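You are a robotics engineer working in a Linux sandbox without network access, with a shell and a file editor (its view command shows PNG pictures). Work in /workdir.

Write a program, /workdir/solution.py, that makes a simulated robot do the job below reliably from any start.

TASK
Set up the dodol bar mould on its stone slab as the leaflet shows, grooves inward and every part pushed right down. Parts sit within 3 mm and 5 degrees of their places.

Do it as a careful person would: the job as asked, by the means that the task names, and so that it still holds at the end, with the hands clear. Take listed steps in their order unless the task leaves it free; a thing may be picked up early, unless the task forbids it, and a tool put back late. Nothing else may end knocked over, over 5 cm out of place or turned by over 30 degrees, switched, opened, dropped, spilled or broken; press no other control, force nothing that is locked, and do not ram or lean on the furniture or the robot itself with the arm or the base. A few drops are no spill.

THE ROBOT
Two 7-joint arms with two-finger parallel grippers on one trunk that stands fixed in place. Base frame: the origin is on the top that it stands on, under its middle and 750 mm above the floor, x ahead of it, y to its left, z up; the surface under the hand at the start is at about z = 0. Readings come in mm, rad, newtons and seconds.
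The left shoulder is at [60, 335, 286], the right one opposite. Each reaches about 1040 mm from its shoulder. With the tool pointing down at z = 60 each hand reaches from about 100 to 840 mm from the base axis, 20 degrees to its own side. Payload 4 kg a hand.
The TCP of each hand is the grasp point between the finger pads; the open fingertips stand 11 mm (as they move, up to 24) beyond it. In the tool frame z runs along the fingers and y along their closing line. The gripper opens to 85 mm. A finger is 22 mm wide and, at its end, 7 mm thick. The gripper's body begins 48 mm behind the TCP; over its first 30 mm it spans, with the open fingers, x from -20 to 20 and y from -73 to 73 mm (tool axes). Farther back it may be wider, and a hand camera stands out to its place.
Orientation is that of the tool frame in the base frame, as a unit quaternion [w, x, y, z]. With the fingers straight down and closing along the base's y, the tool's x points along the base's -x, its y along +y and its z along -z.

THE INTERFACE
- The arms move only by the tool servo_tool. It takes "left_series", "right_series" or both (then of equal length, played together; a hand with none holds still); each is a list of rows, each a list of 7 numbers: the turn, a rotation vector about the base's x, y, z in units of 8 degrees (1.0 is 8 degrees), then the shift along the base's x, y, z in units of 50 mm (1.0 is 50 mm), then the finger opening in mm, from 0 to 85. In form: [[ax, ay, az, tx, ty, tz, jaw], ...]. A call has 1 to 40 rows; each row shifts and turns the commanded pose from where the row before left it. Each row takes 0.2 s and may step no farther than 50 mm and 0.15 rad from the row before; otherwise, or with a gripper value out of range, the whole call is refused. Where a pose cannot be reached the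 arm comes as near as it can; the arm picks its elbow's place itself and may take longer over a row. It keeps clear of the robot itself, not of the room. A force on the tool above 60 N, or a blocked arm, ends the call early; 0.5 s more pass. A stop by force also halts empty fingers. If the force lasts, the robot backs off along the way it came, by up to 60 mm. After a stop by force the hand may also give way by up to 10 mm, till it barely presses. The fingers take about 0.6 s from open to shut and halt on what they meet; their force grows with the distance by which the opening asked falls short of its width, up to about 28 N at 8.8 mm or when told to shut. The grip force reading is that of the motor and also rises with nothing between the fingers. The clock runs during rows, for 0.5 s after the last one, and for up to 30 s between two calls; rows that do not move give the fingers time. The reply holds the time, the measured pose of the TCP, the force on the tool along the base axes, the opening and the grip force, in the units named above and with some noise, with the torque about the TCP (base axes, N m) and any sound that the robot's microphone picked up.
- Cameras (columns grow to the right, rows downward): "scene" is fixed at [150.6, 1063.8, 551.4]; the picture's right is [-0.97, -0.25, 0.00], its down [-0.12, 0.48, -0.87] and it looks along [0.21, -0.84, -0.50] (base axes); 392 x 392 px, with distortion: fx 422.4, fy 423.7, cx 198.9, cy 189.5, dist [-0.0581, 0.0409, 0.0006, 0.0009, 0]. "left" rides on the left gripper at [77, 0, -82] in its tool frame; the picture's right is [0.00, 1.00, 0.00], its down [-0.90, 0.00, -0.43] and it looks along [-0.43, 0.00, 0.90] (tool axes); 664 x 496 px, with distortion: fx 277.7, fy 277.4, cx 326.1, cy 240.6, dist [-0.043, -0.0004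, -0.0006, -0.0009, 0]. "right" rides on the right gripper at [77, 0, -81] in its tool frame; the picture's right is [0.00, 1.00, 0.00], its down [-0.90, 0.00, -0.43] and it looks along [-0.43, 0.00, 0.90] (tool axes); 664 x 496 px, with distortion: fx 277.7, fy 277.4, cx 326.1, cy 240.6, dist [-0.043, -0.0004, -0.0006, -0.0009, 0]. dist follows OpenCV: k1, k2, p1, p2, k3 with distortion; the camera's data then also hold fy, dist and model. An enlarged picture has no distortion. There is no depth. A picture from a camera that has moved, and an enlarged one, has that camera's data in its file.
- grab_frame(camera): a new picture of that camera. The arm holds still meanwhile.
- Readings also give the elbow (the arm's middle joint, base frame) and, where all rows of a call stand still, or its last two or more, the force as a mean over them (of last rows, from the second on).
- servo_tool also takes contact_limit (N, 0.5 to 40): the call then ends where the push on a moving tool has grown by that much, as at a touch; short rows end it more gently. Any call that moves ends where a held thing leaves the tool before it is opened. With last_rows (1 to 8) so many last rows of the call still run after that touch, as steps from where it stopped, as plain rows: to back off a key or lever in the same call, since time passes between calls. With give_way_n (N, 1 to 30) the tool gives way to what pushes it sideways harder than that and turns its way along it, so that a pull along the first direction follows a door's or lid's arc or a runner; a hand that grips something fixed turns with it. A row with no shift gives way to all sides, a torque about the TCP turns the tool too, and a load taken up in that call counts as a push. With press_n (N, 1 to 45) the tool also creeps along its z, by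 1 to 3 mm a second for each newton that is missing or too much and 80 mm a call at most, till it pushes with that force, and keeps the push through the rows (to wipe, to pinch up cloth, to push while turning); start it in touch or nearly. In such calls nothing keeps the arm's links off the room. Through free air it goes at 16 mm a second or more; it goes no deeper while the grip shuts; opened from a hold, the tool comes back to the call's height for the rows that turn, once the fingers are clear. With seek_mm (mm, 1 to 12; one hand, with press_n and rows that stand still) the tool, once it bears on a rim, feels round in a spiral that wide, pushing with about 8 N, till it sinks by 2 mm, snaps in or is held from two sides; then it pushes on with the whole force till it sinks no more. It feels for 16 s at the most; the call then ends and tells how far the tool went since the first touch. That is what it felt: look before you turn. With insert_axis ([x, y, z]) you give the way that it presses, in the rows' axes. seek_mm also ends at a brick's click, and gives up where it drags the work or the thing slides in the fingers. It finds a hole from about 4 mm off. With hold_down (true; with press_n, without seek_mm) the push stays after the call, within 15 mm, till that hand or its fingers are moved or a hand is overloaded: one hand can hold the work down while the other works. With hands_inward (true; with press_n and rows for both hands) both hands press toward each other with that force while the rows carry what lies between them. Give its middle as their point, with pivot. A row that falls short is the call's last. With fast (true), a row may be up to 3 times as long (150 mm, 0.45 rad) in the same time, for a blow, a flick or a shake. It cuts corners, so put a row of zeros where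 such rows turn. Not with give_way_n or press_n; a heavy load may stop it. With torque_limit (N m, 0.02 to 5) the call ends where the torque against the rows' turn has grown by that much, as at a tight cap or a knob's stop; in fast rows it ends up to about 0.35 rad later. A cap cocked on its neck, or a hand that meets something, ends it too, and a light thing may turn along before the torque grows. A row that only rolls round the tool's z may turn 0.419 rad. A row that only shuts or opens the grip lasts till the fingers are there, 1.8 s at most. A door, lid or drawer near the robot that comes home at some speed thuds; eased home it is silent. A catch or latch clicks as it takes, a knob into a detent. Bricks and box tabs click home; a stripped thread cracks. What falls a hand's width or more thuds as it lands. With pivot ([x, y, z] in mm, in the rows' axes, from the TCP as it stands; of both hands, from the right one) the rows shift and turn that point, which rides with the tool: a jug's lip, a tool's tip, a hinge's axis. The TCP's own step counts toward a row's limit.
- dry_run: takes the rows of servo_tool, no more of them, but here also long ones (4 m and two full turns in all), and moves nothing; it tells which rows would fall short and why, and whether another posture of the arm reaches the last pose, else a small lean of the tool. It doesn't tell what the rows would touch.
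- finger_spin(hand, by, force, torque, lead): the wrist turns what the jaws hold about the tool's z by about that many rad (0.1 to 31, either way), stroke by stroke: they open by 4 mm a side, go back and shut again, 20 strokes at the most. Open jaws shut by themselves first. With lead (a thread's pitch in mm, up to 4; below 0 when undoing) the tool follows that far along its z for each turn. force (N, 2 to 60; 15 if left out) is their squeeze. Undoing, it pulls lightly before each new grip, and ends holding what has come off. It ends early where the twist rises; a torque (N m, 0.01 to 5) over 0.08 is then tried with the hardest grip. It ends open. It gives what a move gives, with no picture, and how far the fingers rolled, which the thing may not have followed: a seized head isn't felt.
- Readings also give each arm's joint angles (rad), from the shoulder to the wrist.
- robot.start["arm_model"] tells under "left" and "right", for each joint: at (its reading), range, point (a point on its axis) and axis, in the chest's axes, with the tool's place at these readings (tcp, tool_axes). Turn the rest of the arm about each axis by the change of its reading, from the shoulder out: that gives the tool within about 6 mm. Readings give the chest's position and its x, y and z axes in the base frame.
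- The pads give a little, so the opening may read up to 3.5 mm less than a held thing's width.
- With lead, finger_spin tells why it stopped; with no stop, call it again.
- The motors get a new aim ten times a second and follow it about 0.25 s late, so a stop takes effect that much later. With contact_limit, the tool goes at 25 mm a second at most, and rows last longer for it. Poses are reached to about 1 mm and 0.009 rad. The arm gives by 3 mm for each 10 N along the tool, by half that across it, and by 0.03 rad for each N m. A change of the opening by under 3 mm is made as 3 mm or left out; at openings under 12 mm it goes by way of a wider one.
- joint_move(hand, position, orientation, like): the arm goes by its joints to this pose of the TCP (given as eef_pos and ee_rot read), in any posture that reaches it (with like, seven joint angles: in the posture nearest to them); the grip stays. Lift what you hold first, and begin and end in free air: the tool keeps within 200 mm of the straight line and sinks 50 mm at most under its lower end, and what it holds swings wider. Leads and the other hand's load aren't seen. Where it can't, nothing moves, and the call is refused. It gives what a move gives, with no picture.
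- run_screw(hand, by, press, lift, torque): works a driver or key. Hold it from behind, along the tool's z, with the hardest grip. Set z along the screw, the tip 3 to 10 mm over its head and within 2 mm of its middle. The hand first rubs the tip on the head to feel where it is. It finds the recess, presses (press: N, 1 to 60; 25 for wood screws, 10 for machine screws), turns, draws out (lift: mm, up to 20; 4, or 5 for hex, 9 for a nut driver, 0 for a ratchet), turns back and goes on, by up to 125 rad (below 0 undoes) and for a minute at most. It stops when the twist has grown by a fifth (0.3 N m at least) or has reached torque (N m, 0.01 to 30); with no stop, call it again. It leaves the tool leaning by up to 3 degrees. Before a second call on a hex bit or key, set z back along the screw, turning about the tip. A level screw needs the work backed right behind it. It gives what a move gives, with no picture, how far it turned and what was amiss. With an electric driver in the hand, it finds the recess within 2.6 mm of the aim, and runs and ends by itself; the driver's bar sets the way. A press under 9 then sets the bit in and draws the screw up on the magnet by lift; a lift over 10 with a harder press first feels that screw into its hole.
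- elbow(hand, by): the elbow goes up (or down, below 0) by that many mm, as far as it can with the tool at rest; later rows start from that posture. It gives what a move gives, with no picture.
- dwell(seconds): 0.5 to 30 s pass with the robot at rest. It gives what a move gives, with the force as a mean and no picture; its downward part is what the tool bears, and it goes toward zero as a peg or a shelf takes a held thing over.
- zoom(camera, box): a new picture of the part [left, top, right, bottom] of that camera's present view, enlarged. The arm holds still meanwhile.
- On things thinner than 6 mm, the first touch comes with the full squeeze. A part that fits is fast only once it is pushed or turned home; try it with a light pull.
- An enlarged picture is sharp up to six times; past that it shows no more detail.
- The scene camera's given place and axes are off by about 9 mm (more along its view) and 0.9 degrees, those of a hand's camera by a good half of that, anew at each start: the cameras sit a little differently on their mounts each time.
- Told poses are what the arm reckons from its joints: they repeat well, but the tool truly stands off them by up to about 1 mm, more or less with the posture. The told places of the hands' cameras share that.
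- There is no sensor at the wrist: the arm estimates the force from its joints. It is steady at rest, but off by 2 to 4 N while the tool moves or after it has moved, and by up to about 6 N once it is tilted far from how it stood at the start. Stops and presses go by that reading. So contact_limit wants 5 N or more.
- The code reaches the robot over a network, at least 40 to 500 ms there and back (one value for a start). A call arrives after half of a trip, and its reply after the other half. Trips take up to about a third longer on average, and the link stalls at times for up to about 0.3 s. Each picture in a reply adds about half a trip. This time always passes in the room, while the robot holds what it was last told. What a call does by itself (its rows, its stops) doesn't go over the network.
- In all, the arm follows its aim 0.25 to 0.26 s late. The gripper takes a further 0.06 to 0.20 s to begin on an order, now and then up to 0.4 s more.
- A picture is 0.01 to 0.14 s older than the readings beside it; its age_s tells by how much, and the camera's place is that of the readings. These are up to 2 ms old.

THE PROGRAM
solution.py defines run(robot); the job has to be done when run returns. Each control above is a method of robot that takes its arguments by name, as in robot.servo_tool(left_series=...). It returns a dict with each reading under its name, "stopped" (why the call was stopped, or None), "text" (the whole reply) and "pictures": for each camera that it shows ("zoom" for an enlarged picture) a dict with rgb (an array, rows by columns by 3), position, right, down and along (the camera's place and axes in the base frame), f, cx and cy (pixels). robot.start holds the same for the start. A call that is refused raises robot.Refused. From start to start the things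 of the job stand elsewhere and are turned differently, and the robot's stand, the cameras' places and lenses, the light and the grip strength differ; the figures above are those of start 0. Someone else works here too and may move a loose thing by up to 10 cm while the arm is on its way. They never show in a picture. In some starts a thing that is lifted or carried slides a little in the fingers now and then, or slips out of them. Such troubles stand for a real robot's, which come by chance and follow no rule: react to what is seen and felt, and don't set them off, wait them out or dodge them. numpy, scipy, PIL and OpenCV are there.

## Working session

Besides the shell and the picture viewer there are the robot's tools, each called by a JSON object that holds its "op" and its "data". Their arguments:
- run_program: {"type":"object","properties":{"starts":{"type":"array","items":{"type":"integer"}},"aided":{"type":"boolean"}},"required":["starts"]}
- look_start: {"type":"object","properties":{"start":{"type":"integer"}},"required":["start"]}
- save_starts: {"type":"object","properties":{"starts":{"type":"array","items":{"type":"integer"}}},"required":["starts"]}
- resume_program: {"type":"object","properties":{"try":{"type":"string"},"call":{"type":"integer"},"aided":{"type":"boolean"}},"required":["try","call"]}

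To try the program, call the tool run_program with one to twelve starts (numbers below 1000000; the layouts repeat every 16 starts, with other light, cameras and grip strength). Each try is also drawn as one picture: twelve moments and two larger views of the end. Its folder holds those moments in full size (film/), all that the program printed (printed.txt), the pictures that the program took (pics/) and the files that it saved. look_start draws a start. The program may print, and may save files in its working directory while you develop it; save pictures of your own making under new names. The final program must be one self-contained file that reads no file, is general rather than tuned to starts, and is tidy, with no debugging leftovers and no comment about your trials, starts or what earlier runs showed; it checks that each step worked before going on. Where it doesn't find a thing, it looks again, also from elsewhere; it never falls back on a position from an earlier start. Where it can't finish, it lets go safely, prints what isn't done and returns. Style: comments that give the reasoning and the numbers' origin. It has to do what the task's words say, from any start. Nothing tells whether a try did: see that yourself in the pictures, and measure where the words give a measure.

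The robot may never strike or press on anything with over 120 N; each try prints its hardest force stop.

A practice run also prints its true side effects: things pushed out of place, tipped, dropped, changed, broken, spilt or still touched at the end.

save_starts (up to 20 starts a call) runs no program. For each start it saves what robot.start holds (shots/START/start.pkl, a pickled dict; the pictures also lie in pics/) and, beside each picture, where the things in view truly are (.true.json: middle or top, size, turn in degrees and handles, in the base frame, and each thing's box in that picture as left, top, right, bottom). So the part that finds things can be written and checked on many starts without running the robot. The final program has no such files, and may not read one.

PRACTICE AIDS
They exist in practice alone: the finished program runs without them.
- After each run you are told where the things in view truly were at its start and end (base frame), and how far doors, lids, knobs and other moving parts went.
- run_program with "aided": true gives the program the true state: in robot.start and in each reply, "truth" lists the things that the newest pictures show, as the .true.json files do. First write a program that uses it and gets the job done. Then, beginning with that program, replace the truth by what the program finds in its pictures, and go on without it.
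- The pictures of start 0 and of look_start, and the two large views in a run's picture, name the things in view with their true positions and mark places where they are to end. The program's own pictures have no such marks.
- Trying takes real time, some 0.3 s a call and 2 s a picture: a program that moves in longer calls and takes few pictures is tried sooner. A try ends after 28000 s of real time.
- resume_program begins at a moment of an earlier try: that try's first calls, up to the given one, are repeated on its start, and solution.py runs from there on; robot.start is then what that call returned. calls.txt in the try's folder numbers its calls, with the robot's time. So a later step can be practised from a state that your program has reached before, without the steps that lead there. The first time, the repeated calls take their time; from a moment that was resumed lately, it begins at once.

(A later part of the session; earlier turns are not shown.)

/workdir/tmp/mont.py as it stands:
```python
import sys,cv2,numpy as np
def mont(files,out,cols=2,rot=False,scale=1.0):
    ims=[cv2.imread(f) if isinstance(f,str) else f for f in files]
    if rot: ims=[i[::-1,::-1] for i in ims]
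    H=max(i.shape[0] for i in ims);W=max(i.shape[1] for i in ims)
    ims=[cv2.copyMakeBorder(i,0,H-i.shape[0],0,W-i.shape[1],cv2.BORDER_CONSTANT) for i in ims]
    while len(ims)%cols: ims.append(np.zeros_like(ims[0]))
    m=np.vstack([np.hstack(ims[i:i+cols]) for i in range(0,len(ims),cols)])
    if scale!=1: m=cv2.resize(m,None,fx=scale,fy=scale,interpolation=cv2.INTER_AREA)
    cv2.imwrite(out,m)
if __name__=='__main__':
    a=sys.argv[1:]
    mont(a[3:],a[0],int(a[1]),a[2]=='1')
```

```bash
mkdir -p /workdir/src && cd /workdir
cat > src/10_geometry.py <<'EOF'
import itertools

import cv2
import numpy as np
from scipy.spatial.transform import Rotation

# ---------------------------------------------------------------------------
# Geometry. Poses are 4 x 4 matrices in mm; angles that are named are degrees.
# ---------------------------------------------------------------------------
X, Y, Z = np.eye(3)


def pose(place=(0, 0, 0), axes=None):
    T = np.eye(4)
    T[:3, 3] = place
    if axes is not None:
        T[:3, :3] = axes
    return T


def shift(x=0.0, y=0.0, z=0.0):
    return pose((x, y, z))


def rodrigues(vector):
    return cv2.Rodrigues(np.asarray(vector, float))[0]


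def turn(axis, degrees):
    return pose(axes=rodrigues(np.radians(degrees) * axis))


def inverse(T):
    return pose(-T[:3, :3].T @ T[:3, 3], T[:3, :3].T)


def carry(T, points):
    return np.asarray(points, float) @ T[:3, :3].T + T[:3, 3]


def to_vector(T):
    """Shift (mm) and rotation vector (rad) of a pose."""
    return np.r_[T[:3, 3], Rotation.from_matrix(T[:3, :3]).as_rotvec()]


def from_vector(v):
    return pose(v[:3], rodrigues(v[3:]))


def apart(A, B):
    """Distance (mm) and angle (degrees) between two poses."""
    v = to_vector(inverse(A) @ B)
    return np.linalg.norm(v[:3]), np.degrees(np.linalg.norm(v[3:]))


def unit(v):
    return v / np.maximum(np.linalg.norm(v, axis=-1, keepdims=True), 1e-9)


def heading(v):
    return np.degrees(np.arctan2(v[1], v[0]))


def raised(T, height):
    return shift(z=height) @ T


class Boxes:
    """A set of oriented boxes; all sight and collision tests use these."""

    def __init__(self, centres=(), halves=(), axes=None):
        self.centres = np.reshape(centres, (-1, 3)).astype(float)
        self.halves = np.reshape(halves, (-1, 3)).astype(float)
        self.axes = np.tile(np.eye(3), (len(self.centres), 1, 1)) if axes is None else np.reshape(axes, (-1, 3, 3))

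    @staticmethod
    def spanning(*spans):
        """Axis-aligned boxes, each given as (x0, x1, y0, y1, z0, z1)."""
        s = np.reshape(spans, (-1, 3, 2)).astype(float)
        return Boxes(s.mean(2), np.abs(s[..., 1] - s[..., 0]) / 2)

    @staticmethod
    def bar(a, b, half_x, half_y):
        """A box from point a to point b, with one side as near to x as can be."""
        a, b = np.asarray(a, float), np.asarray(b, float)
        z = unit(b - a)
        y = unit(np.cross(z, X if abs(z[0]) < 0.99 else Z))
        return Boxes((a + b) / 2, (half_x, half_y, np.linalg.norm(b - a) / 2), np.c_[np.cross(y, z), y, z])

    @staticmethod
    def join(sets):
        sets = [Boxes(), *sets]
        return Boxes(*(np.concatenate([getattr(s, k) for s in sets]) for k in ("centres", "halves", "axes")))

    def __add__(self, other):
        return Boxes.join([self, other])

    def moved(self, T):
        return Boxes(carry(T, self.centres), self.halves, T[:3, :3] @ self.axes)

    def grown(self, margin):
        return Boxes(self.centres, np.maximum(self.halves + margin, 0.05), self.axes)

    def corners(self):
        signs = np.array(list(itertools.product((-1, 1), repeat=3)))
        return self.centres[:, None] + (signs * self.halves[:, None]) @ self.axes.transpose(0, 2, 1)

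    def hides(self, points, eye):
        """For each point, whether a box lies between it and the eye."""
        start = ((eye - self.centres)[:, None] @ self.axes)
        ray = (points - eye) @ self.axes
        ray[np.abs(ray) < 1e-9] = 1e-9
        middle, reach = -start / ray, self.halves[:, None] / np.abs(ray)
        enter, leave = (middle - reach).max(2), (middle + reach).min(2)
        return ((enter < leave) & (enter < 1) & (enter > 0)).any(0)

    def gap(self, other, limit=60.0):
        """Clearance to another set, by separating axes; below 0 they overlap."""
        d = other.centres[None] - self.centres[:, None]
        spheres = np.linalg.norm(self.halves, axis=1)[:, None] + np.linalg.norm(other.halves, axis=1)
        i, j = np.nonzero(np.linalg.norm(d, axis=2) - spheres < limit)
        if len(i) == 0:
            return limit
        A, B = self.axes[i].transpose(0, 2, 1), other.axes[j].transpose(0, 2, 1)
        tests = np.concatenate([A, B, unit(np.cross(A[:, :, None], B[:, None])).reshape(-1, 9, 3)], 1)
        room = (np.abs(tests @ d[i, j][..., None]) - np.abs(tests @ self.axes[i]) @ self.halves[i][..., None]
                - np.abs(tests @ other.axes[j]) @ other.halves[j][..., None])[..., 0]
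        room[np.linalg.norm(tests, axis=2) < 0.5] = -np.inf
        return min(limit, room.max(1).min())


EOF
cat > src/30_kinematics.py <<'EOF'
class Chain:
    """Kinematics of one arm, from the joint axes that the robot tells."""

    def __init__(self, model, chest):
        self.limits = np.array(model["range"])
        self.points = carry(chest, model["point"])
        self.axes = unit(np.array(model["axis"]) @ chest[:3, :3].T)
        self.tool = chest @ pose(model["tcp"], Rotation.from_matrix(np.array(model["tool_axes"]).T).as_matrix())
        # Restate the model for all readings at zero: the arm then stands straight
        # up, and its axes lie along z and y by turns.
        frames = self.frames(-np.array(model["at"]))
        self.points = np.array([carry(F, p) for F, p in zip(frames, self.points)])
        self.axes = np.array([F[:3, :3] @ a for F, a in zip(frames, self.axes)])
        self.tool = frames[-1] @ self.tool
        self.signs = np.sign(self.axes[np.arange(7), [2, 1, 2, 1, 2, 1, 2]])
        self.shoulder = np.r_[self.points[0, :2], self.points[1, 2]]
        self.upper, self.fore = np.diff(self.points[[1, 3, 5], 2])
        self.wrist_in_tool = carry(inverse(self.tool), self.points[5])

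    def frames(self, q):
        F, frames = np.eye(4), []
        for point, axis, angle in zip(self.points, self.axes, q):
            R = rodrigues(axis * angle)
            F = F @ pose(point - R @ point, R)
            frames.append(F)
        return frames

    def forward(self, q):
        """Tool pose and the places of shoulder, elbow and wrist."""
        F = self.frames(q)
        return F[6] @ self.tool, np.array([carry(F[i], self.points[i]) for i in (1, 3, 5)])

    def postures(self, T, swivel):
        """Joint angles that reach T with joint 3 at swivel (0: elbow straight up)."""
        wrist = carry(T, self.wrist_in_tool)
        aim, q = wrist.copy(), np.zeros(7)
        for _ in range(3):  # later rounds take out the few mm by which the axes miss each other
            d = aim - self.shoulder
            cosine = (d @ d - self.upper ** 2 - self.fore ** 2) / (2 * self.upper * self.fore)
            if abs(cosine) >= 1:
                return []
            bend = np.arccos(cosine)
            out, side = self.fore * np.sin(bend) * np.array([np.cos(swivel), np.sin(swivel)])
            if np.hypot(*d[:2]) <= abs(side):
                return []
            ahead = np.sqrt(d[:2] @ d[:2] - side ** 2)
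            q[:4] = self.signs[:4] * [np.arctan2(d[1], d[0]) - np.arctan2(side, ahead),
                                      np.arctan2(ahead, d[2]) - np.arctan2(out, self.upper + self.fore * cosine),
                                      swivel, bend]
            F = self.frames(q[:4])[3]
            aim += wrist - carry(F, self.points[5])
        M = F[:3, :3].T @ T[:3, :3] @ self.tool[:3, :3].T
        euler = np.array([np.arctan2(M[1, 2], M[0, 2]), np.arccos(np.clip(M[2, 2], -1, 1)),
                          np.arctan2(M[2, 1], -M[2, 0])])
        both = [euler, euler * [1, -1, 1] + [np.pi, 0, np.pi]]
        return [np.r_[q[:4], (self.signs[4:] * e + np.pi) % (2 * np.pi) - np.pi] for e in both]

    def slack(self, q):
        """How far (rad) each joint is from its nearer stop."""
        return np.minimum(q - self.limits[:, 0], self.limits[:, 1] - q)


EOF
cat > tmp/collect_tail.py <<'EOF'
import pickle
DOWN=turn(Y,180)
def vertical(x,y,z,yaw,lean=0): return shift(x,y,z)@turn(Z,yaw)@turn(Y,-lean)@DOWN
def run(robot):
    S=robot.start; chest=pose(S['chest position'],np.array(S['chest axes']).T)
    C={h:Chain(S['arm_model'][h],chest) for h in ('left','right')}
    st={'r':S}; log=[]; truth={}
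    def note(r):
        for t in r.get('truth',[]): truth[(t['name'],tuple(t['centre']))]={k:v for k,v in t.items() if k!='box'}
    note(S)
    def go(h,T):
        best=None
        for sw in (0,.3,-.3):
            for q in C[h].postures(T,sw):
                if C[h].slack(q).min()>.05 and abs(q[4])<2 and best is None: best=q
        if best is None: print('no ik',h,T[:3,3]); return False
        x=Rotation.from_matrix(T[:3,:3]).as_quat()
        try: r=robot.joint_move(hand=h,position=T[:3,3].tolist(),orientation=[x[3],*x[:3]],like=best.tolist())
        except robot.Refused as e: print('refused',h,T[:3,3],e); return False
        st['r']=r
        if r['stopped'] or np.abs(best-r[h+'_joint angles']).max()>.1: print(h,T[:3,3],r['stopped'],np.round(best-r[h+'_joint angles'],2))
        return True
    def pic(h,tag):
        r=robot.grab_frame(camera=h); note(r); log.append(dict(tag=tag,hand=h,reading={k:v for k,v in st['r'].items() if k not in('pictures','truth','text')},picture=r['pictures'][h]))
    sg={'left':1,'right':-1}
    order=sorted(sg,key=lambda h:sg[h]*S[h+'_eef_pos'][1])
    for h in order:
        go(h,vertical(400,sg[h]*200,380,180)) 
    for h in order: pic(h,'first')
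    sx,sy=[t for t in truth.values() if 'slab' in t['name']][0]['centre'][:2]
    park=lambda h: vertical(380,sg[h]*max(sg[h]*sy+330,200),340,180)
    for h in sorted(sg,key=lambda h:-sg[h]*sy): go(h,park(h))
    for h in order:
        s=sg[h]; cy=sy+s*310
        for x,dy,yaw,lean in ((480,-30,90,8),(290,-30,90,8),(330,0,180,15),(290,30,-90,8),(480,30,-90,8)):
            if go(h,vertical(x,cy+dy,330,yaw,lean)): pic(h,'parts')
        for yaw,lean in ((180-s*100,0),(180,15),(180+s*100,15)):
            T=vertical(sx,sy,25,yaw,lean)@shift(-45,0,-190)
            if go(h,T): pic(h,'slab')
        go(h,park(h))
    pickle.dump(dict(start={k:v for k,v in S.items() if k not in('truth','text')},log=log,truth=list(truth.values())),open('log.pkl','wb'))
EOF
cat src/10_geometry.py src/30_kinematics.py tmp/collect_tail.py > solution.py
```

```text
(no output)
```

{"op": "run_program", "data": {"starts": [0,3], "aided": true}}

```text
start 0: the program ran to its end; ended at 104 s after 40 calls; force stops 0; side effects: none; picture: runs/006_start0/film.png
truly, at the start (base frame, mm): stone mould slab middle [402.0, 192.0, 26.0], turned -94.0 degrees; grooved side rail middle [162.0, 503.0, 27.0], turned 127.0 degrees; grooved side rail middle [529.0, 462.0, 17.0], turned 88.0 degrees; end board middle [404.0, -130.0, 29.0], turned -99.0 degrees; end board middle [532.0, -165.0, 6.0], turned 98.0 degrees; mould divider middle [236.0, -105.0, 34.0], turned -99.0 degrees; mould divider middle [290.0, -113.0, 34.0], turned -99.0 degrees; mould divider middle [345.0, -121.0, 34.0], turned -99.0 degrees; tie clip middle [294.0, 541.0, 25.0], turned 105.0 degrees; tie clip middle [384.0, 464.0, 27.0], turned -66.0 degrees; bar mould parts board middle [345.0, 487.0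, 11.0], turned -90.0 degrees; bar mould parts board middle [345.0, -121.0, 10.0], turned -99.0 degrees; bar mould leaflet middle [637.0, 269.0, 133.0], turned -92.0 degrees
truly, at the end (base frame, mm): stone mould slab middle [402.0, 192.0, 26.0], turned -94.0 degrees; grooved side rail middle [162.0, 503.0, 27.0], turned 127.0 degrees; grooved side rail middle [529.0, 462.0, 17.0], turned 88.0 degrees; end board middle [404.0, -130.0, 29.0], turned -99.0 degrees; end board middle [532.0, -165.0, 6.0], turned 98.0 degrees; mould divider middle [236.0, -105.0, 34.0], turned -99.0 degrees; mould divider middle [290.0, -113.0, 34.0], turned -99.0 degrees; mould divider middle [345.0, -121.0, 34.0], turned -99.0 degrees; tie clip middle [294.0, 541.0, 25.0], turned 105.0 degrees; tie clip middle [384.0, 464.0, 27.0], turned -66.0 degrees; bar mould parts board middle [345.0, 487.0, 11.0], turned -90.0 degrees; bar mould parts board middle [345.0, -121.0, 10.0], turned -99.0 degrees; bar mould leaflet middle [637.0, 269.0, 133.0], turned -92.0 degrees
left [290. 532. 330.] None [-0.12  0.   -0.13 -0.    0.01 -0.   -0.  ]

start 3: the program ran to its end; ended at 106 s after 40 calls; force stops 0; side effects: none; picture: runs/006_start3/film.png
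truly, at the start (base frame, mm): stone mould slab middle [377.0, -220.0, 26.0], turned 5.0 degrees; grooved side rail middle [133.0, 131.0, 26.0], turned 118.0 degrees; grooved side rail middle [312.0, 113.0, 29.0], turned -99.0 degrees; end board middle [315.0, -448.0, 29.0], turned 174.0 degrees; end board middle [482.0, -557.0, 29.0], turned -90.0 degrees; mould divider middle [252.0, -555.0, 34.0], turned -90.0 degrees; mould divider middle [307.0, -555.0, 34.0], turned -90.0 degrees; mould divider middle [362.0, -556.0, 34.0], turned -90.0 degrees; tie clip middle [412.0, 169.0, 25.0], turned -1.0 degrees; tie clip middle [468.0, 11.0, 25.0], turned -110.0 degrees; bar mould leaflet middle [630.0, -213.0, 133.0], turned -90.0 degrees; bar mould parts board middle [362.0, -556.0, 10.0], turned -90.0 degrees; bar mould parts board middle [342.0, 109.0, 11.0], turned -99.0 degrees
truly, at the end (base frame, mm): stone mould slab middle [377.0, -220.0, 26.0], turned 5.0 degrees; grooved side rail middle [133.0, 131.0, 26.0], turned 118.0 degrees; grooved side rail middle [312.0, 113.0, 29.0], turned -99.0 degrees; end board middle [315.0, -448.0, 29.0], turned 174.0 degrees; end board middle [482.0, -557.0, 29.0], turned -90.0 degrees; mould divider middle [252.0, -555.0, 34.0], turned -90.0 degrees; mould divider middle [307.0, -555.0, 34.0], turned -90.0 degrees; mould divider middle [362.0, -556.0, 34.0], turned -90.0 degrees; tie clip middle [412.0, 169.0, 25.0], turned -1.0 degrees; tie clip middle [468.0, 11.0, 25.0], turned -110.0 degrees; bar mould parts board middle [362.0, -556.0, 10.0], turned -90.0 degrees; bar mould parts board middle [342.0, 109.0, 11.0], turned -99.0 degrees
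```

```bash
cd /workdir; ls runs; cat runs/*_start0/printed.txt runs/*_start3/printed.txt; tail -1 runs/*_start3/calls.txt
```

```text
002_start14
003_start14
004_start14
005_start14
006_start0
006_start3
left [290. 532. 330.] None [-0.12  0.   -0.13 -0.    0.01 -0.   -0.  ]
40 106.2 s joint_move
```

{"op": "run_program", "data": {"starts": [1,2,4,5,6,7,8,9,10,11,12,13], "aided": true}}

```text
start 1: the program ran to its end; ended at 119 s after 40 calls; force stops 0; side effects: none; picture: runs/007_start1/film.png
truly, at the start (base frame, mm): stone mould slab middle [396.0, -56.0, 26.0], turned -92.0 degrees; grooved side rail middle [238.0, 316.0, 29.0], turned 80.0 degrees; grooved side rail middle [312.0, 216.0, 29.0], turned -101.0 degrees; end board middle [367.0, -437.0, 29.0], turned -5.0 degrees; end board middle [453.0, -300.0, 29.0], turned -4.0 degrees; mould divider middle [240.0, -364.0, 34.0], turned -89.0 degrees; mould divider middle [295.0, -363.0, 34.0], turned -89.0 degrees; mould divider middle [350.0, -362.0, 34.0], turned -89.0 degrees; tie clip middle [370.0, 235.0, 27.0], turned -91.0 degrees; tie clip middle [442.0, 263.0, 27.0], turned -117.0 degrees; bar mould parts board middle [350.0, -362.0, 10.0], turned -89.0 degrees; bar mould leaflet middle [625.0, 2.0, 133.0], turned -89.0 degrees; bar mould parts board middle [315.0, 236.0, 11.0], turned -91.0 degrees
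truly, at the end (base frame, mm): stone mould slab middle [396.0, -56.0, 26.0], turned -92.0 degrees; grooved side rail middle [238.0, 316.0, 29.0], turned 80.0 degrees; grooved side rail middle [312.0, 216.0, 29.0], turned -101.0 degrees; end board middle [367.0, -437.0, 29.0], turned -5.0 degrees; end board middle [453.0, -300.0, 29.0], turned -4.0 degrees; mould divider middle [240.0, -364.0, 34.0], turned -89.0 degrees; mould divider middle [295.0, -363.0, 34.0], turned -89.0 degrees; mould divider middle [350.0, -362.0, 34.0], turned -89.0 degrees; tie clip middle [370.0, 235.0, 27.0], turned -91.0 degrees; tie clip middle [442.0, 263.0, 27.0], turned -117.0 degrees; bar mould parts board middle [350.0, -362.0, 10.0], turned -89.0 degrees; bar mould parts board middle [315.0, 236.0, 11.0], turned -91.0 degrees; bar mould leaflet middle [625.0, 2.0, 133.0], turned -89.0 degrees
right [ 380. -386.  340.] None [-0.2   0.   -0.21 -0.    0.01 -0.   -0.01]
left [380. 274. 340.] None [-0.11  0.   -0.12 -0.    0.01 -0.   -0.01]
right [ 380. -386.  340.] None [-0.14 -0.   -0.14 -0.    0.   -0.01 -0.  ]

start 2: the program ran to its end; ended at 110 s after 40 calls; force stops 0; side effects: none; picture: runs/007_start2/film.png
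truly, at the start (base frame, mm): stone mould slab middle [292.0, -47.0, 26.0], turned 14.0 degrees; grooved side rail middle [238.0, 324.0, 29.0], turned -105.0 degrees; grooved side rail middle [291.0, 338.0, 29.0], turned -100.0 degrees; end board middle [425.0, -407.0, 29.0], turned 162.0 degrees; end board middle [466.0, -247.0, 29.0], turned 134.0 degrees; mould divider middle [290.0, -312.0, 34.0], turned -90.0 degrees; mould divider middle [345.0, -312.0, 34.0], turned -90.0 degrees; tie clip middle [392.0, 369.0, 27.0], turned -88.0 degrees; tie clip middle [389.0, 258.0, 25.0], turned -177.0 degrees; bar mould parts board middle [345.0, -312.0, 10.0], turned -90.0 degrees; bar mould leaflet middle [625.0, 22.0, 133.0], turned -90.0 degrees; bar mould parts board middle [321.0, 332.0, 11.0], turned -100.0 degrees
truly, at the end (base frame, mm): stone mould slab middle [292.0, -47.0, 26.0], turned 14.0 degrees; grooved side rail middle [238.0, 324.0, 29.0], turned -105.0 degrees; grooved side rail middle [291.0, 338.0, 29.0], turned -100.0 degrees; end board middle [425.0, -407.0, 29.0], turned 162.0 degrees; end board middle [466.0, -247.0, 29.0], turned 134.0 degrees; mould divider middle [235.0, -312.0, 34.0], turned -90.0 degrees; mould divider middle [290.0, -312.0, 34.0], turned -90.0 degrees; mould divider middle [345.0, -312.0, 34.0], turned -90.0 degrees; tie clip middle [392.0, 369.0, 27.0], turned -88.0 degrees; tie clip middle [389.0, 258.0, 25.0], turned -177.0 degrees; bar mould parts board middle [321.0, 332.0, 11.0], turned -100.0 degrees; bar mould parts board middle [345.0, -312.0, 10.0], turned -90.0 degrees; bar mould leaflet middle [625.0, 22.0, 133.0], turned -90.0 degrees
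right [ 380. -377.  340.] None [-0.13  0.   -0.13 -0.    0.   -0.   -0.  ]
left [380. 283. 340.] None [-0.1   0.01 -0.11 -0.01  0.01  0.01 -0.01]
right [ 380. -377.  340.] None [-0.2   0.01 -0.21 -0.01  0.   -0.   -0.01]

start 4: the program ran to its end; ended at 109 s after 40 calls; force stops 0; side effects: none; picture: runs/007_start4/film.png
truly, at the start (base frame, mm): stone mould slab middle [381.0, 0.0, 26.0], turned -85.0 degrees; grooved side rail middle [202.0, 379.0, 29.0], turned 105.0 degrees; grooved side rail middle [328.0, 312.0, 29.0], turned -88.0 degrees; end board middle [305.0, -191.0, 29.0], turned 164.0 degrees; end board middle [510.0, -271.0, 21.0], turned -88.0 degrees; mould divider middle [235.0, -312.0, 34.0], turned -90.0 degrees; mould divider middle [290.0, -312.0, 34.0], turned -90.0 degrees; mould divider middle [345.0, -312.0, 34.0], turned -90.0 degrees; tie clip middle [385.0, 312.0, 27.0], turned -94.0 degrees; tie clip middle [481.0, 294.0, 25.0], turned 18.0 degrees; bar mould parts board middle [345.0, -312.0, 10.0], turned -90.0 degrees; bar mould leaflet middle [641.0, -40.0, 133.0], turned -90.0 degrees; bar mould parts board middle [330.0, 316.0, 11.0], turned -94.0 degrees
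truly, at the end (base frame, mm): stone mould slab middle [381.0, 0.0, 26.0], turned -85.0 degrees; grooved side rail middle [202.0, 379.0, 29.0], turned 105.0 degrees; grooved side rail middle [328.0, 312.0, 29.0], turned -88.0 degrees; end board middle [305.0, -191.0, 29.0], turned 164.0 degrees; end board middle [510.0, -271.0, 21.0], turned -88.0 degrees; mould divider middle [235.0, -312.0, 34.0], turned -90.0 degrees; mould divider middle [290.0, -312.0, 34.0], turned -90.0 degrees; mould divider middle [345.0, -312.0, 34.0], turned -90.0 degrees; tie clip middle [385.0, 312.0, 27.0], turned -94.0 degrees; tie clip middle [481.0, 294.0, 25.0], turned 18.0 degrees; bar mould parts board middle [345.0, -312.0, 10.0], turned -90.0 degrees; bar mould parts board middle [330.0, 316.0, 11.0], turned -94.0 degrees
left [380. 330. 340.] None [-0.13  0.   -0.14 -0.01  0.01  0.   -0.01]
right [ 380. -330.  340.] None [-0.11  0.   -0.11 -0.    0.   -0.   -0.01]
left [380. 330. 340.] None [-0.1   0.   -0.1  -0.    0.01 -0.   -0.01]

start 5: the program ran to its end; ended at 108 s after 40 calls; force stops 0; side effects: none; picture: runs/007_start5/film.png
truly, at the start (base frame, mm): stone mould slab middle [296.0, -59.0, 26.0], turned -98.0 degrees; grooved side rail middle [101.0, 235.0, 27.0], turned -171.0 degrees; grooved side rail middle [268.0, 259.0, 29.0], turned -93.0 degrees; end board middle [371.0, -369.0, 29.0], turned -90.0 degrees; end board middle [403.0, -312.0, 29.0], turned -93.0 degrees; mould divider middle [201.0, -369.0, 34.0], turned -90.0 degrees; mould divider middle [256.0, -369.0, 34.0], turned -90.0 degrees; mould divider middle [311.0, -369.0, 34.0], turned -90.0 degrees; tie clip middle [353.0, 254.0, 27.0], turned -93.0 degrees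; tie clip middle [456.0, 332.0, 21.0], turned -3.0 degrees; bar mould parts board middle [311.0, -369.0, 10.0], turned -90.0 degrees; bar mould leaflet middle [588.0, -48.0, 133.0], turned -88.0 degrees; bar mould parts board middle [298.0, 257.0, 11.0], turned -93.0 degrees
truly, at the end (base frame, mm): stone mould slab middle [296.0, -59.0, 26.0], turned -98.0 degrees; grooved side rail middle [101.0, 235.0, 27.0], turned -171.0 degrees; grooved side rail middle [268.0, 259.0, 29.0], turned -93.0 degrees; end board middle [371.0, -369.0, 29.0], turned -90.0 degrees; end board middle [403.0, -312.0, 29.0], turned -93.0 degrees; mould divider middle [201.0, -369.0, 34.0], turned -90.0 degrees; mould divider middle [256.0, -369.0, 34.0], turned -90.0 degrees; mould divider middle [311.0, -369.0, 34.0], turned -90.0 degrees; tie clip middle [353.0, 254.0, 27.0], turned -93.0 degrees; tie clip middle [456.0, 332.0, 21.0], turned -3.0 degrees; bar mould parts board middle [311.0, -369.0, 10.0], turned -90.0 degrees; bar mould parts board middle [298.0, 257.0, 11.0], turned -93.0 degrees
right [ 380. -389.  340.] None [-0.14  0.   -0.14 -0.    0.    0.   -0.01]
left [380. 271. 340.] None [-0.14  0.   -0.16 -0.    0.01 -0.   -0.01]
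left [290. 221. 330.] None [ 0.14  0.    0.13  0.    0.01  0.01 -0.01]
left [380. 271. 340.] None [-0.12  0.01 -0.13 -0.    0.01  0.   -0.01]
right [ 380. -389.  340.] None [-0.2   0.   -0.21 -0.    0.01 -0.   -0.02]

start 6: the program ran to its end; ended at 109 s after 40 calls; force stops 0; side effects: none; picture: runs/007_start6/film.png
truly, at the start (base frame, mm): stone mould slab middle [358.0, -240.0, 26.0], turned -173.0 degrees; grooved side rail middle [143.0, 87.0, 26.0], turned -128.0 degrees; grooved side rail middle [329.0, 106.0, 29.0], turned 87.0 degrees; end board middle [384.0, -623.0, 29.0], turned 150.0 degrees; end board middle [468.0, -530.0, 29.0], turned -94.0 degrees; mould divider middle [238.0, -515.0, 34.0], turned -94.0 degrees; mould divider middle [293.0, -518.0, 34.0], turned -94.0 degrees; mould divider middle [348.0, -522.0, 34.0], turned -94.0 degrees; tie clip middle [390.0, 157.0, 27.0], turned -78.0 degrees; tie clip middle [493.0, 192.0, 21.0], turned 119.0 degrees; bar mould parts board middle [337.0, 146.0, 11.0], turned -78.0 degrees; bar mould parts board middle [348.0, -522.0, 10.0], turned -94.0 degrees; bar mould leaflet middle [634.0, -224.0, 133.0], turned -89.0 degrees
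truly, at the end (base frame, mm): stone mould slab middle [358.0, -240.0, 26.0], turned -173.0 degrees; grooved side rail middle [143.0, 87.0, 26.0], turned -128.0 degrees; grooved side rail middle [329.0, 106.0, 29.0], turned 87.0 degrees; end board middle [384.0, -623.0, 29.0], turned 150.0 degrees; end board middle [468.0, -530.0, 29.0], turned -94.0 degrees; mould divider middle [238.0, -515.0, 34.0], turned -94.0 degrees; mould divider middle [293.0, -518.0, 34.0], turned -94.0 degrees; mould divider middle [348.0, -522.0, 34.0], turned -94.0 degrees; tie clip middle [390.0, 157.0, 27.0], turned -78.0 degrees; bar mould parts board middle [348.0, -522.0, 10.0], turned -94.0 degrees; bar mould parts board middle [337.0, 146.0, 11.0], turned -78.0 degrees

start 7: the program ran to its end; ended at 113 s after 40 calls; force stops 0; side effects: none; picture: runs/007_start7/film.png
truly, at the start (base frame, mm): stone mould slab middle [378.0, -105.0, 26.0], turned -92.0 degrees; grooved side rail middle [155.0, 140.0, 27.0], turned -119.0 degrees; grooved side rail middle [300.0, 229.0, 29.0], turned -88.0 degrees; end board middle [415.0, -530.0, 29.0], turned -95.0 degrees; end board middle [454.0, -377.0, 29.0], turned -103.0 degrees; mould divider middle [236.0, -449.0, 34.0], turned -89.0 degrees; mould divider middle [291.0, -448.0, 34.0], turned -89.0 degrees; mould divider middle [346.0, -447.0, 34.0], turned -89.0 degrees; tie clip middle [444.0, 170.0, 21.0], turned 20.0 degrees; tie clip middle [476.0, 254.0, 25.0], turned 160.0 degrees; bar mould leaflet middle [639.0, -154.0, 133.0], turned -91.0 degrees; bar mould parts board middle [346.0, -447.0, 10.0], turned -89.0 degrees; bar mould parts board middle [330.0, 230.0, 11.0], turned -88.0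 degrees
truly, at the end (base frame, mm): stone mould slab middle [378.0, -105.0, 26.0], turned -92.0 degrees; grooved side rail middle [155.0, 140.0, 27.0], turned -119.0 degrees; grooved side rail middle [300.0, 229.0, 29.0], turned -88.0 degrees; end board middle [415.0, -530.0, 29.0], turned -95.0 degrees; end board middle [454.0, -377.0, 29.0], turned -103.0 degrees; mould divider middle [236.0, -449.0, 34.0], turned -89.0 degrees; mould divider middle [291.0, -448.0, 34.0], turned -89.0 degrees; mould divider middle [346.0, -447.0, 34.0], turned -89.0 degrees; tie clip middle [444.0, 170.0, 21.0], turned 20.0 degrees; tie clip middle [476.0, 254.0, 25.0], turned 160.0 degrees; bar mould parts board middle [346.0, -447.0, 10.0], turned -89.0 degrees; bar mould parts board middle [330.0, 230.0, 11.0], turned -88.0 degrees
right [ 380. -435.  340.] None [-0.13  0.   -0.13 -0.    0.01  0.   -0.01]
right [ 290. -445.  330.] None [-0.12  0.01 -0.12 -0.01 -0.    0.    0.01]
right [ 380. -435.  340.] None [-0.11  0.   -0.12 -0.    0.01  0.   -0.02]

start 8: the program ran to its end; ended at 106 s after 40 calls; force stops 0; side effects: none; picture: runs/007_start8/film.png
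truly, at the start (base frame, mm): stone mould slab middle [300.0, -66.0, 26.0], turned 9.0 degrees; grooved side rail middle [201.0, 243.0, 29.0], turned 80.0 degrees; grooved side rail middle [290.0, 270.0, 29.0], turned -92.0 degrees; end board middle [388.0, -336.0, 29.0], turned 74.0 degrees; end board middle [330.0, -279.0, 29.0], turned -112.0 degrees; mould divider middle [239.0, -399.0, 34.0], turned -93.0 degrees; mould divider middle [294.0, -401.0, 34.0], turned -93.0 degrees; mould divider middle [349.0, -404.0, 34.0], turned -93.0 degrees; tie clip middle [361.0, 282.0, 27.0], turned -98.0 degrees; tie clip middle [448.0, 268.0, 26.0], turned -19.0 degrees; bar mould leaflet middle [626.0, -12.0, 133.0], turned -88.0 degrees; bar mould parts board middle [307.0, 290.0, 11.0], turned -98.0 degrees; bar mould parts board middle [349.0, -404.0, 10.0], turned -93.0 degrees
truly, at the end (base frame, mm): stone mould slab middle [300.0, -66.0, 26.0], turned 9.0 degrees; grooved side rail middle [201.0, 243.0, 29.0], turned 80.0 degrees; grooved side rail middle [290.0, 270.0, 29.0], turned -92.0 degrees; end board middle [388.0, -336.0, 29.0], turned 74.0 degrees; end board middle [330.0, -279.0, 29.0], turned -112.0 degrees; mould divider middle [239.0, -399.0, 34.0], turned -93.0 degrees; mould divider middle [294.0, -401.0, 34.0], turned -93.0 degrees; mould divider middle [349.0, -404.0, 34.0], turned -93.0 degrees; tie clip middle [361.0, 282.0, 27.0], turned -98.0 degrees; tie clip middle [448.0, 268.0, 26.0], turned -19.0 degrees; bar mould parts board middle [349.0, -404.0, 10.0], turned -93.0 degrees; bar mould parts board middle [307.0, 290.0, 11.0], turned -98.0 degrees; bar mould leaflet middle [626.0, -12.0, 133.0], turned -88.0 degrees
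right [ 380. -396.  340.] None [-0.21  0.   -0.22 -0.01  0.01  0.   -0.01]
left [290. 214. 330.] None [ 0.16 -0.    0.15  0.    0.01  0.   -0.02]
left [380. 264. 340.] None [-0.1   0.   -0.1  -0.01  0.01  0.   -0.01]

start 9: the program ran to its end; ended at 106 s after 40 calls; force stops 0; side effects: none; picture: runs/007_start9/film.png
truly, at the start (base frame, mm): stone mould slab middle [360.0, -20.0, 26.0], turned -180.0 degrees; grooved side rail middle [247.0, 351.0, 29.0], turned -103.0 degrees; grooved side rail middle [338.0, 327.0, 29.0], turned -108.0 degrees; end board middle [430.0, -400.0, 29.0], turned -124.0 degrees; end board middle [513.0, -261.0, 27.0], turned 180.0 degrees; mould divider middle [235.0, -312.0, 34.0], turned -90.0 degrees; mould divider middle [290.0, -312.0, 34.0], turned -90.0 degrees; mould divider middle [345.0, -312.0, 34.0], turned -90.0 degrees; tie clip middle [400.0, 293.0, 27.0], turned -98.0 degrees; tie clip middle [509.0, 372.0, 21.0], turned 13.0 degrees; bar mould parts board middle [345.0, -312.0, 10.0], turned -90.0 degrees; bar mould leaflet middle [636.0, 14.0, 133.0], turned -90.0 degrees; bar mould parts board middle [345.0, 300.0, 11.0], turned -98.0 degrees
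truly, at the end (base frame, mm): stone mould slab middle [360.0, -20.0, 26.0], turned -180.0 degrees; grooved side rail middle [247.0, 351.0, 29.0], turned -103.0 degrees; grooved side rail middle [338.0, 327.0, 29.0], turned -108.0 degrees; end board middle [430.0, -400.0, 29.0], turned -124.0 degrees; end board middle [513.0, -261.0, 27.0], turned 180.0 degrees; mould divider middle [235.0, -312.0, 34.0], turned -90.0 degrees; mould divider middle [290.0, -312.0, 34.0], turned -90.0 degrees; mould divider middle [345.0, -312.0, 34.0], turned -90.0 degrees; tie clip middle [400.0, 293.0, 27.0], turned -98.0 degrees; tie clip middle [509.0, 372.0, 21.0], turned 13.0 degrees; bar mould parts board middle [345.0, 300.0, 11.0], turned -98.0 degrees; bar mould parts board middle [345.0, -312.0, 10.0], turned -90.0 degrees
right [ 380. -350.  340.] None [-0.16  0.   -0.16 -0.01 -0.    0.   -0.  ]
left [380. 310. 340.] None [-0.11  0.   -0.12 -0.    0.01  0.   -0.01]
right [ 380. -350.  340.] None [-0.11  0.   -0.12 -0.    0.    0.   -0.  ]

start 10: the program ran to its end; ended at 109 s after 40 calls; force stops 0; side effects: none; picture: runs/007_start10/film.png
truly, at the start (base frame, mm): stone mould slab middle [405.0, -109.0, 26.0], turned -82.0 degrees; grooved side rail middle [146.0, 213.0, 28.0], turned -19.0 degrees; grooved side rail middle [298.0, 211.0, 29.0], turned -99.0 degrees; end board middle [428.0, -462.0, 29.0], turned -101.0 degrees; end board middle [512.0, -363.0, 21.0], turned 89.0 degrees; mould divider middle [235.0, -412.0, 34.0], turned -90.0 degrees; mould divider middle [290.0, -412.0, 34.0], turned -90.0 degrees; mould divider middle [345.0, -412.0, 34.0], turned -90.0 degrees; tie clip middle [379.0, 119.0, 16.0], turned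 -137.0 degrees; tie clip middle [459.0, 281.0, 22.0], turned 95.0 degrees; bar mould parts board middle [345.0, -412.0, 10.0], turned -90.0 degrees; bar mould leaflet middle [634.0, -43.0, 133.0], turned -92.0 degrees; bar mould parts board middle [327.0, 206.0, 11.0], turned -99.0 degrees
truly, at the end (base frame, mm): stone mould slab middle [405.0, -109.0, 26.0], turned -82.0 degrees; grooved side rail middle [146.0, 213.0, 28.0], turned -19.0 degrees; grooved side rail middle [298.0, 211.0, 29.0], turned -99.0 degrees; end board middle [428.0, -462.0, 29.0], turned -101.0 degrees; end board middle [512.0, -363.0, 21.0], turned 89.0 degrees; mould divider middle [235.0, -412.0, 34.0], turned -90.0 degrees; mould divider middle [290.0, -412.0, 34.0], turned -90.0 degrees; mould divider middle [345.0, -412.0, 34.0], turned -90.0 degrees; tie clip middle [379.0, 119.0, 16.0], turned -137.0 degrees; tie clip middle [459.0, 281.0, 22.0], turned 95.0 degrees; bar mould parts board middle [327.0, 206.0, 11.0], turned -99.0 degrees; bar mould parts board middle [345.0, -412.0, 10.0], turned -90.0 degrees; bar mould leaflet middle [634.0, -43.0, 133.0], turned -92.0 degrees
left [290. 171. 330.] None [0.11 0.   0.11 0.   0.   0.   0.  ]
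right [ 290. -449.  330.] None [-0.13  0.01 -0.12 -0.   -0.01  0.    0.01]
right [ 380. -439.  340.] None [-0.11  0.   -0.13 -0.    0.01  0.   -0.02]

start 11: the program ran to its end; ended at 113 s after 40 calls; force stops 0; side effects: none; picture: runs/007_start11/film.png
truly, at the start (base frame, mm): stone mould slab middle [280.0, -13.0, 26.0], turned -22.0 degrees; grooved side rail middle [139.0, 236.0, 28.0], turned 171.0 degrees; grooved side rail middle [290.0, 289.0, 29.0], turned -83.0 degrees; end board middle [404.0, -430.0, 29.0], turned -80.0 degrees; end board middle [486.0, -399.0, 29.0], turned 28.0 degrees; mould divider middle [238.0, -348.0, 34.0], turned -85.0 degrees; mould divider middle [292.0, -343.0, 34.0], turned -85.0 degrees; mould divider middle [347.0, -339.0, 34.0], turned -85.0 degrees; tie clip middle [357.0, 299.0, 27.0], turned -83.0 degrees; tie clip middle [413.0, 314.0, 27.0], turned -84.0 degrees; bar mould leaflet middle [636.0, -15.0, 133.0], turned -88.0 degrees; bar mould parts board middle [347.0, -339.0, 10.0], turned -85.0 degrees; bar mould parts board middle [303.0, 292.0, 11.0], turned -83.0 degrees
truly, at the end (base frame, mm): stone mould slab middle [280.0, -13.0, 26.0], turned -22.0 degrees; grooved side rail middle [139.0, 236.0, 28.0], turned 171.0 degrees; grooved side rail middle [290.0, 289.0, 29.0], turned -83.0 degrees; end board middle [404.0, -430.0, 29.0], turned -80.0 degrees; end board middle [486.0, -399.0, 29.0], turned 28.0 degrees; mould divider middle [238.0, -348.0, 34.0], turned -85.0 degrees; mould divider middle [292.0, -343.0, 34.0], turned -85.0 degrees; mould divider middle [347.0, -339.0, 34.0], turned -85.0 degrees; tie clip middle [357.0, 299.0, 27.0], turned -83.0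 degrees; tie clip middle [413.0, 314.0, 27.0], turned -84.0 degrees; bar mould parts board middle [347.0, -339.0, 10.0], turned -85.0 degrees; bar mould parts board middle [303.0, 292.0, 11.0], turned -83.0 degrees
right [ 380. -343.  340.] None [-0.11  0.   -0.12 -0.    0.   -0.   -0.01]
left [380. 317. 340.] None [-0.19  0.01 -0.2  -0.01  0.    0.    0.  ]
right [ 380. -343.  340.] None [-0.12  0.01 -0.13 -0.01  0.    0.   -0.  ]

start 12: the program ran to its end; ended at 122 s after 40 calls; force stops 0; side effects: none; picture: runs/007_start12/film.png
truly, at the start (base frame, mm): stone mould slab middle [292.0, -71.0, 26.0], turned 160.0 degrees; grooved side rail middle [149.0, 199.0, 29.0], turned -82.0 degrees; grooved side rail middle [251.0, 241.0, 29.0], turned -101.0 degrees; end board middle [298.0, -307.0, 29.0], turned -169.0 degrees; end board middle [404.0, -460.0, 29.0], turned -118.0 degrees; mould divider middle [191.0, -387.0, 34.0], turned -89.0 degrees; mould divider middle [246.0, -386.0, 34.0], turned -89.0 degrees; mould divider middle [301.0, -385.0, 34.0], turned -89.0 degrees; tie clip middle [341.0, 229.0, 27.0], turned -91.0 degrees; tie clip middle [449.0, 263.0, 21.0], turned 162.0 degrees; bar mould leaflet middle [588.0, -44.0, 133.0], turned -90.0 degrees; bar mould parts board middle [286.0, 229.0, 11.0], turned -91.0 degrees; bar mould parts board middle [301.0, -385.0, 10.0], turned -89.0 degrees
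truly, at the end (base frame, mm): stone mould slab middle [292.0, -71.0, 26.0], turned 160.0 degrees; grooved side rail middle [149.0, 199.0, 29.0], turned -82.0 degrees; grooved side rail middle [251.0, 241.0, 29.0], turned -101.0 degrees; end board middle [298.0, -307.0, 29.0], turned -169.0 degrees; end board middle [404.0, -460.0, 29.0], turned -118.0 degrees; mould divider middle [191.0, -387.0, 34.0], turned -89.0 degrees; mould divider middle [246.0, -386.0, 34.0], turned -89.0 degrees; mould divider middle [301.0, -385.0, 34.0], turned -89.0 degrees; tie clip middle [341.0, 229.0, 27.0], turned -91.0 degrees; tie clip middle [449.0, 263.0, 21.0], turned 162.0 degrees; bar mould parts board middle [301.0, -385.0, 10.0], turned -89.0 degrees; bar mould parts board middle [286.0, 229.0, 11.0], turned -91.0 degrees; bar mould leaflet middle [588.0, -44.0, 133.0], turned -90.0 degrees
left [380. 259. 340.] None [-0.1   0.   -0.1  -0.    0.01  0.   -0.01]
left [380. 259. 340.] None [-0.1   0.01 -0.1  -0.01  0.    0.   -0.01]
right [ 380. -401.  340.] None [-0.22  0.01 -0.23 -0.01  0.01  0.   -0.01]

start 13: the program ran to its end; ended at 116 s after 40 calls; force stops 0; side effects: none; picture: runs/007_start13/film.png
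truly, at the start (base frame, mm): stone mould slab middle [368.0, -11.0, 26.0], turned -88.0 degrees; grooved side rail middle [107.0, 146.0, 21.0], turned 153.0 degrees; grooved side rail middle [303.0, 298.0, 29.0], turned -95.0 degrees; end board middle [472.0, -400.0, 29.0], turned 167.0 degrees; end board middle [467.0, -263.0, 29.0], turned -168.0 degrees; mould divider middle [242.0, -330.0, 34.0], turned -86.0 degrees; mould divider middle [297.0, -326.0, 34.0], turned -86.0 degrees; mould divider middle [352.0, -322.0, 34.0], turned -86.0 degrees; tie clip middle [382.0, 313.0, 27.0], turned -112.0 degrees; tie clip middle [466.0, 286.0, 27.0], turned -98.0 degrees; bar mould leaflet middle [632.0, -41.0, 133.0], turned -91.0 degrees; bar mould parts board middle [352.0, -322.0, 10.0], turned -86.0 degrees; bar mould parts board middle [333.0, 296.0, 11.0], turned -95.0 degrees
truly, at the end (base frame, mm): stone mould slab middle [368.0, -11.0, 26.0], turned -88.0 degrees; grooved side rail middle [107.0, 146.0, 21.0], turned 153.0 degrees; grooved side rail middle [303.0, 298.0, 29.0], turned -95.0 degrees; end board middle [472.0, -400.0, 29.0], turned 167.0 degrees; end board middle [467.0, -263.0, 29.0], turned -168.0 degrees; mould divider middle [242.0, -330.0, 34.0], turned -86.0 degrees; mould divider middle [297.0, -326.0, 34.0], turned -86.0 degrees; mould divider middle [352.0, -322.0, 34.0], turned -86.0 degrees; tie clip middle [382.0, 313.0, 27.0], turned -112.0 degrees; tie clip middle [466.0, 286.0, 27.0], turned -98.0 degrees; bar mould parts board middle [352.0, -322.0, 10.0], turned -86.0 degrees; bar mould parts board middle [333.0, 296.0, 11.0], turned -95.0 degrees
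left [380. 319. 340.] None [-0.1   0.01 -0.1  -0.    0.    0.   -0.  ]
right [ 380. -341.  340.] None [-0.13  0.01 -0.14 -0.01  0.01  0.   -0.01]
```

{"op": "run_program", "data": {"starts": [14,15], "aided": true}}

```text
start 14: the program ran to its end; ended at 112 s after 40 calls; force stops 0; side effects: none; picture: runs/008_start14/film.png
truly, at the start (base frame, mm): stone mould slab middle [304.0, -11.0, 26.0], turned 94.0 degrees; grooved side rail middle [244.0, 287.0, 29.0], turned -83.0 degrees; grooved side rail middle [328.0, 311.0, 29.0], turned 114.0 degrees; end board middle [329.0, -332.0, 29.0], turned -92.0 degrees; end board middle [472.0, -351.0, 29.0], turned -91.0 degrees; mould divider middle [242.0, -345.0, 34.0], turned -91.0 degrees; mould divider middle [297.0, -347.0, 34.0], turned -91.0 degrees; mould divider middle [352.0, -348.0, 34.0], turned -91.0 degrees; tie clip middle [403.0, 305.0, 27.0], turned -83.0 degrees; tie clip middle [467.0, 312.0, 27.0], turned -83.0 degrees; bar mould leaflet middle [637.0, -3.0, 133.0], turned -90.0 degrees; bar mould parts board middle [348.0, 299.0, 11.0], turned -83.0 degrees; bar mould parts board middle [352.0, -348.0, 10.0], turned -91.0 degrees
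truly, at the end (base frame, mm): stone mould slab middle [304.0, -11.0, 26.0], turned 94.0 degrees; grooved side rail middle [244.0, 287.0, 29.0], turned -83.0 degrees; grooved side rail middle [328.0, 311.0, 29.0], turned 114.0 degrees; end board middle [329.0, -332.0, 29.0], turned -92.0 degrees; end board middle [472.0, -351.0, 29.0], turned -91.0 degrees; mould divider middle [242.0, -345.0, 34.0], turned -91.0 degrees; mould divider middle [297.0, -347.0, 34.0], turned -91.0 degrees; mould divider middle [352.0, -348.0, 34.0], turned -91.0 degrees; tie clip middle [403.0, 305.0, 27.0], turned -83.0 degrees; tie clip middle [467.0, 312.0, 27.0], turned -83.0 degrees; bar mould parts board middle [348.0, 299.0, 11.0], turned -83.0 degrees; bar mould parts board middle [352.0, -348.0, 10.0], turned -91.0 degrees
right [ 380. -341.  340.] None [-0.14  0.01 -0.14 -0.01  0.01  0.   -0.01]
left [380. 319. 340.] None [-0.21  0.01 -0.22 -0.01  0.01  0.   -0.  ]
right [ 380. -341.  340.] None [-0.17  0.01 -0.18 -0.01  0.    0.   -0.  ]

start 15: the program ran to its end; ended at 109 s after 40 calls; force stops 0; side effects: none; picture: runs/008_start15/film.png
truly, at the start (base frame, mm): stone mould slab middle [336.0, 94.0, 26.0], turned -97.0 degrees; grooved side rail middle [190.0, 518.0, 28.0], turned -126.0 degrees; grooved side rail middle [317.0, 398.0, 29.0], turned -94.0 degrees; end board middle [405.0, -212.0, 29.0], turned -90.0 degrees; end board middle [395.0, -303.0, 29.0], turned 14.0 degrees; mould divider middle [235.0, -212.0, 34.0], turned -90.0 degrees; mould divider middle [290.0, -212.0, 34.0], turned -90.0 degrees; mould divider middle [345.0, -212.0, 34.0], turned -90.0 degrees; tie clip middle [406.0, 488.0, 22.0], turned 83.0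 degrees; tie clip middle [364.0, 442.0, 25.0], turned 88.0 degrees; bar mould parts board middle [345.0, -212.0, 10.0], turned -90.0 degrees; bar mould leaflet middle [627.0, 113.0, 133.0], turned -91.0 degrees; bar mould parts board middle [347.0, 395.0, 11.0], turned -94.0 degrees
truly, at the end (base frame, mm): stone mould slab middle [336.0, 94.0, 26.0], turned -97.0 degrees; grooved side rail middle [190.0, 518.0, 28.0], turned -126.0 degrees; grooved side rail middle [317.0, 398.0, 29.0], turned -94.0 degrees; end board middle [405.0, -212.0, 29.0], turned -90.0 degrees; end board middle [395.0, -303.0, 29.0], turned 14.0 degrees; mould divider middle [235.0, -212.0, 34.0], turned -90.0 degrees; mould divider middle [290.0, -212.0, 34.0], turned -90.0 degrees; mould divider middle [345.0, -212.0, 34.0], turned -90.0 degrees; tie clip middle [406.0, 488.0, 22.0], turned 83.0 degrees; tie clip middle [364.0, 442.0, 25.0], turned 88.0 degrees; bar mould parts board middle [347.0, 395.0, 11.0], turned -94.0 degrees; bar mould parts board middle [345.0, -212.0, 10.0], turned -90.0 degrees
left [380. 424. 340.] None [-0.12  0.   -0.13 -0.    0.01 -0.   -0.01]
right [ 290. -186.  330.] None [ 0.24 -0.    0.23  0.01  0.01  0.   -0.01]
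left [380. 424. 340.] None [-0.17  0.01 -0.18 -0.01  0.01  0.   -0.01]
```

```bash
cd /workdir; mkdir -p data; for d in runs/006_* runs/007_* runs/008_*; do n=${d##*start}; cp $d/log.pkl data/s$n.pkl; done; ls data; python3 -c "
import pickle,sys
sys.path.insert(0,'tmp')
from mont import mont
L=pickle.load(open('data/s0.pkl','rb'))['log']
mont([l['picture']['rgb'][:,:,::-1] for l in L],'tmp/a.png',4,False,0.72)
"
```

```text
s0.pkl
s1.pkl
s10.pkl
s11.pkl
s12.pkl
s13.pkl
s14.pkl
s15.pkl
s2.pkl
s3.pkl
s4.pkl
s5.pkl
s6.pkl
s7.pkl
s8.pkl
s9.pkl
```

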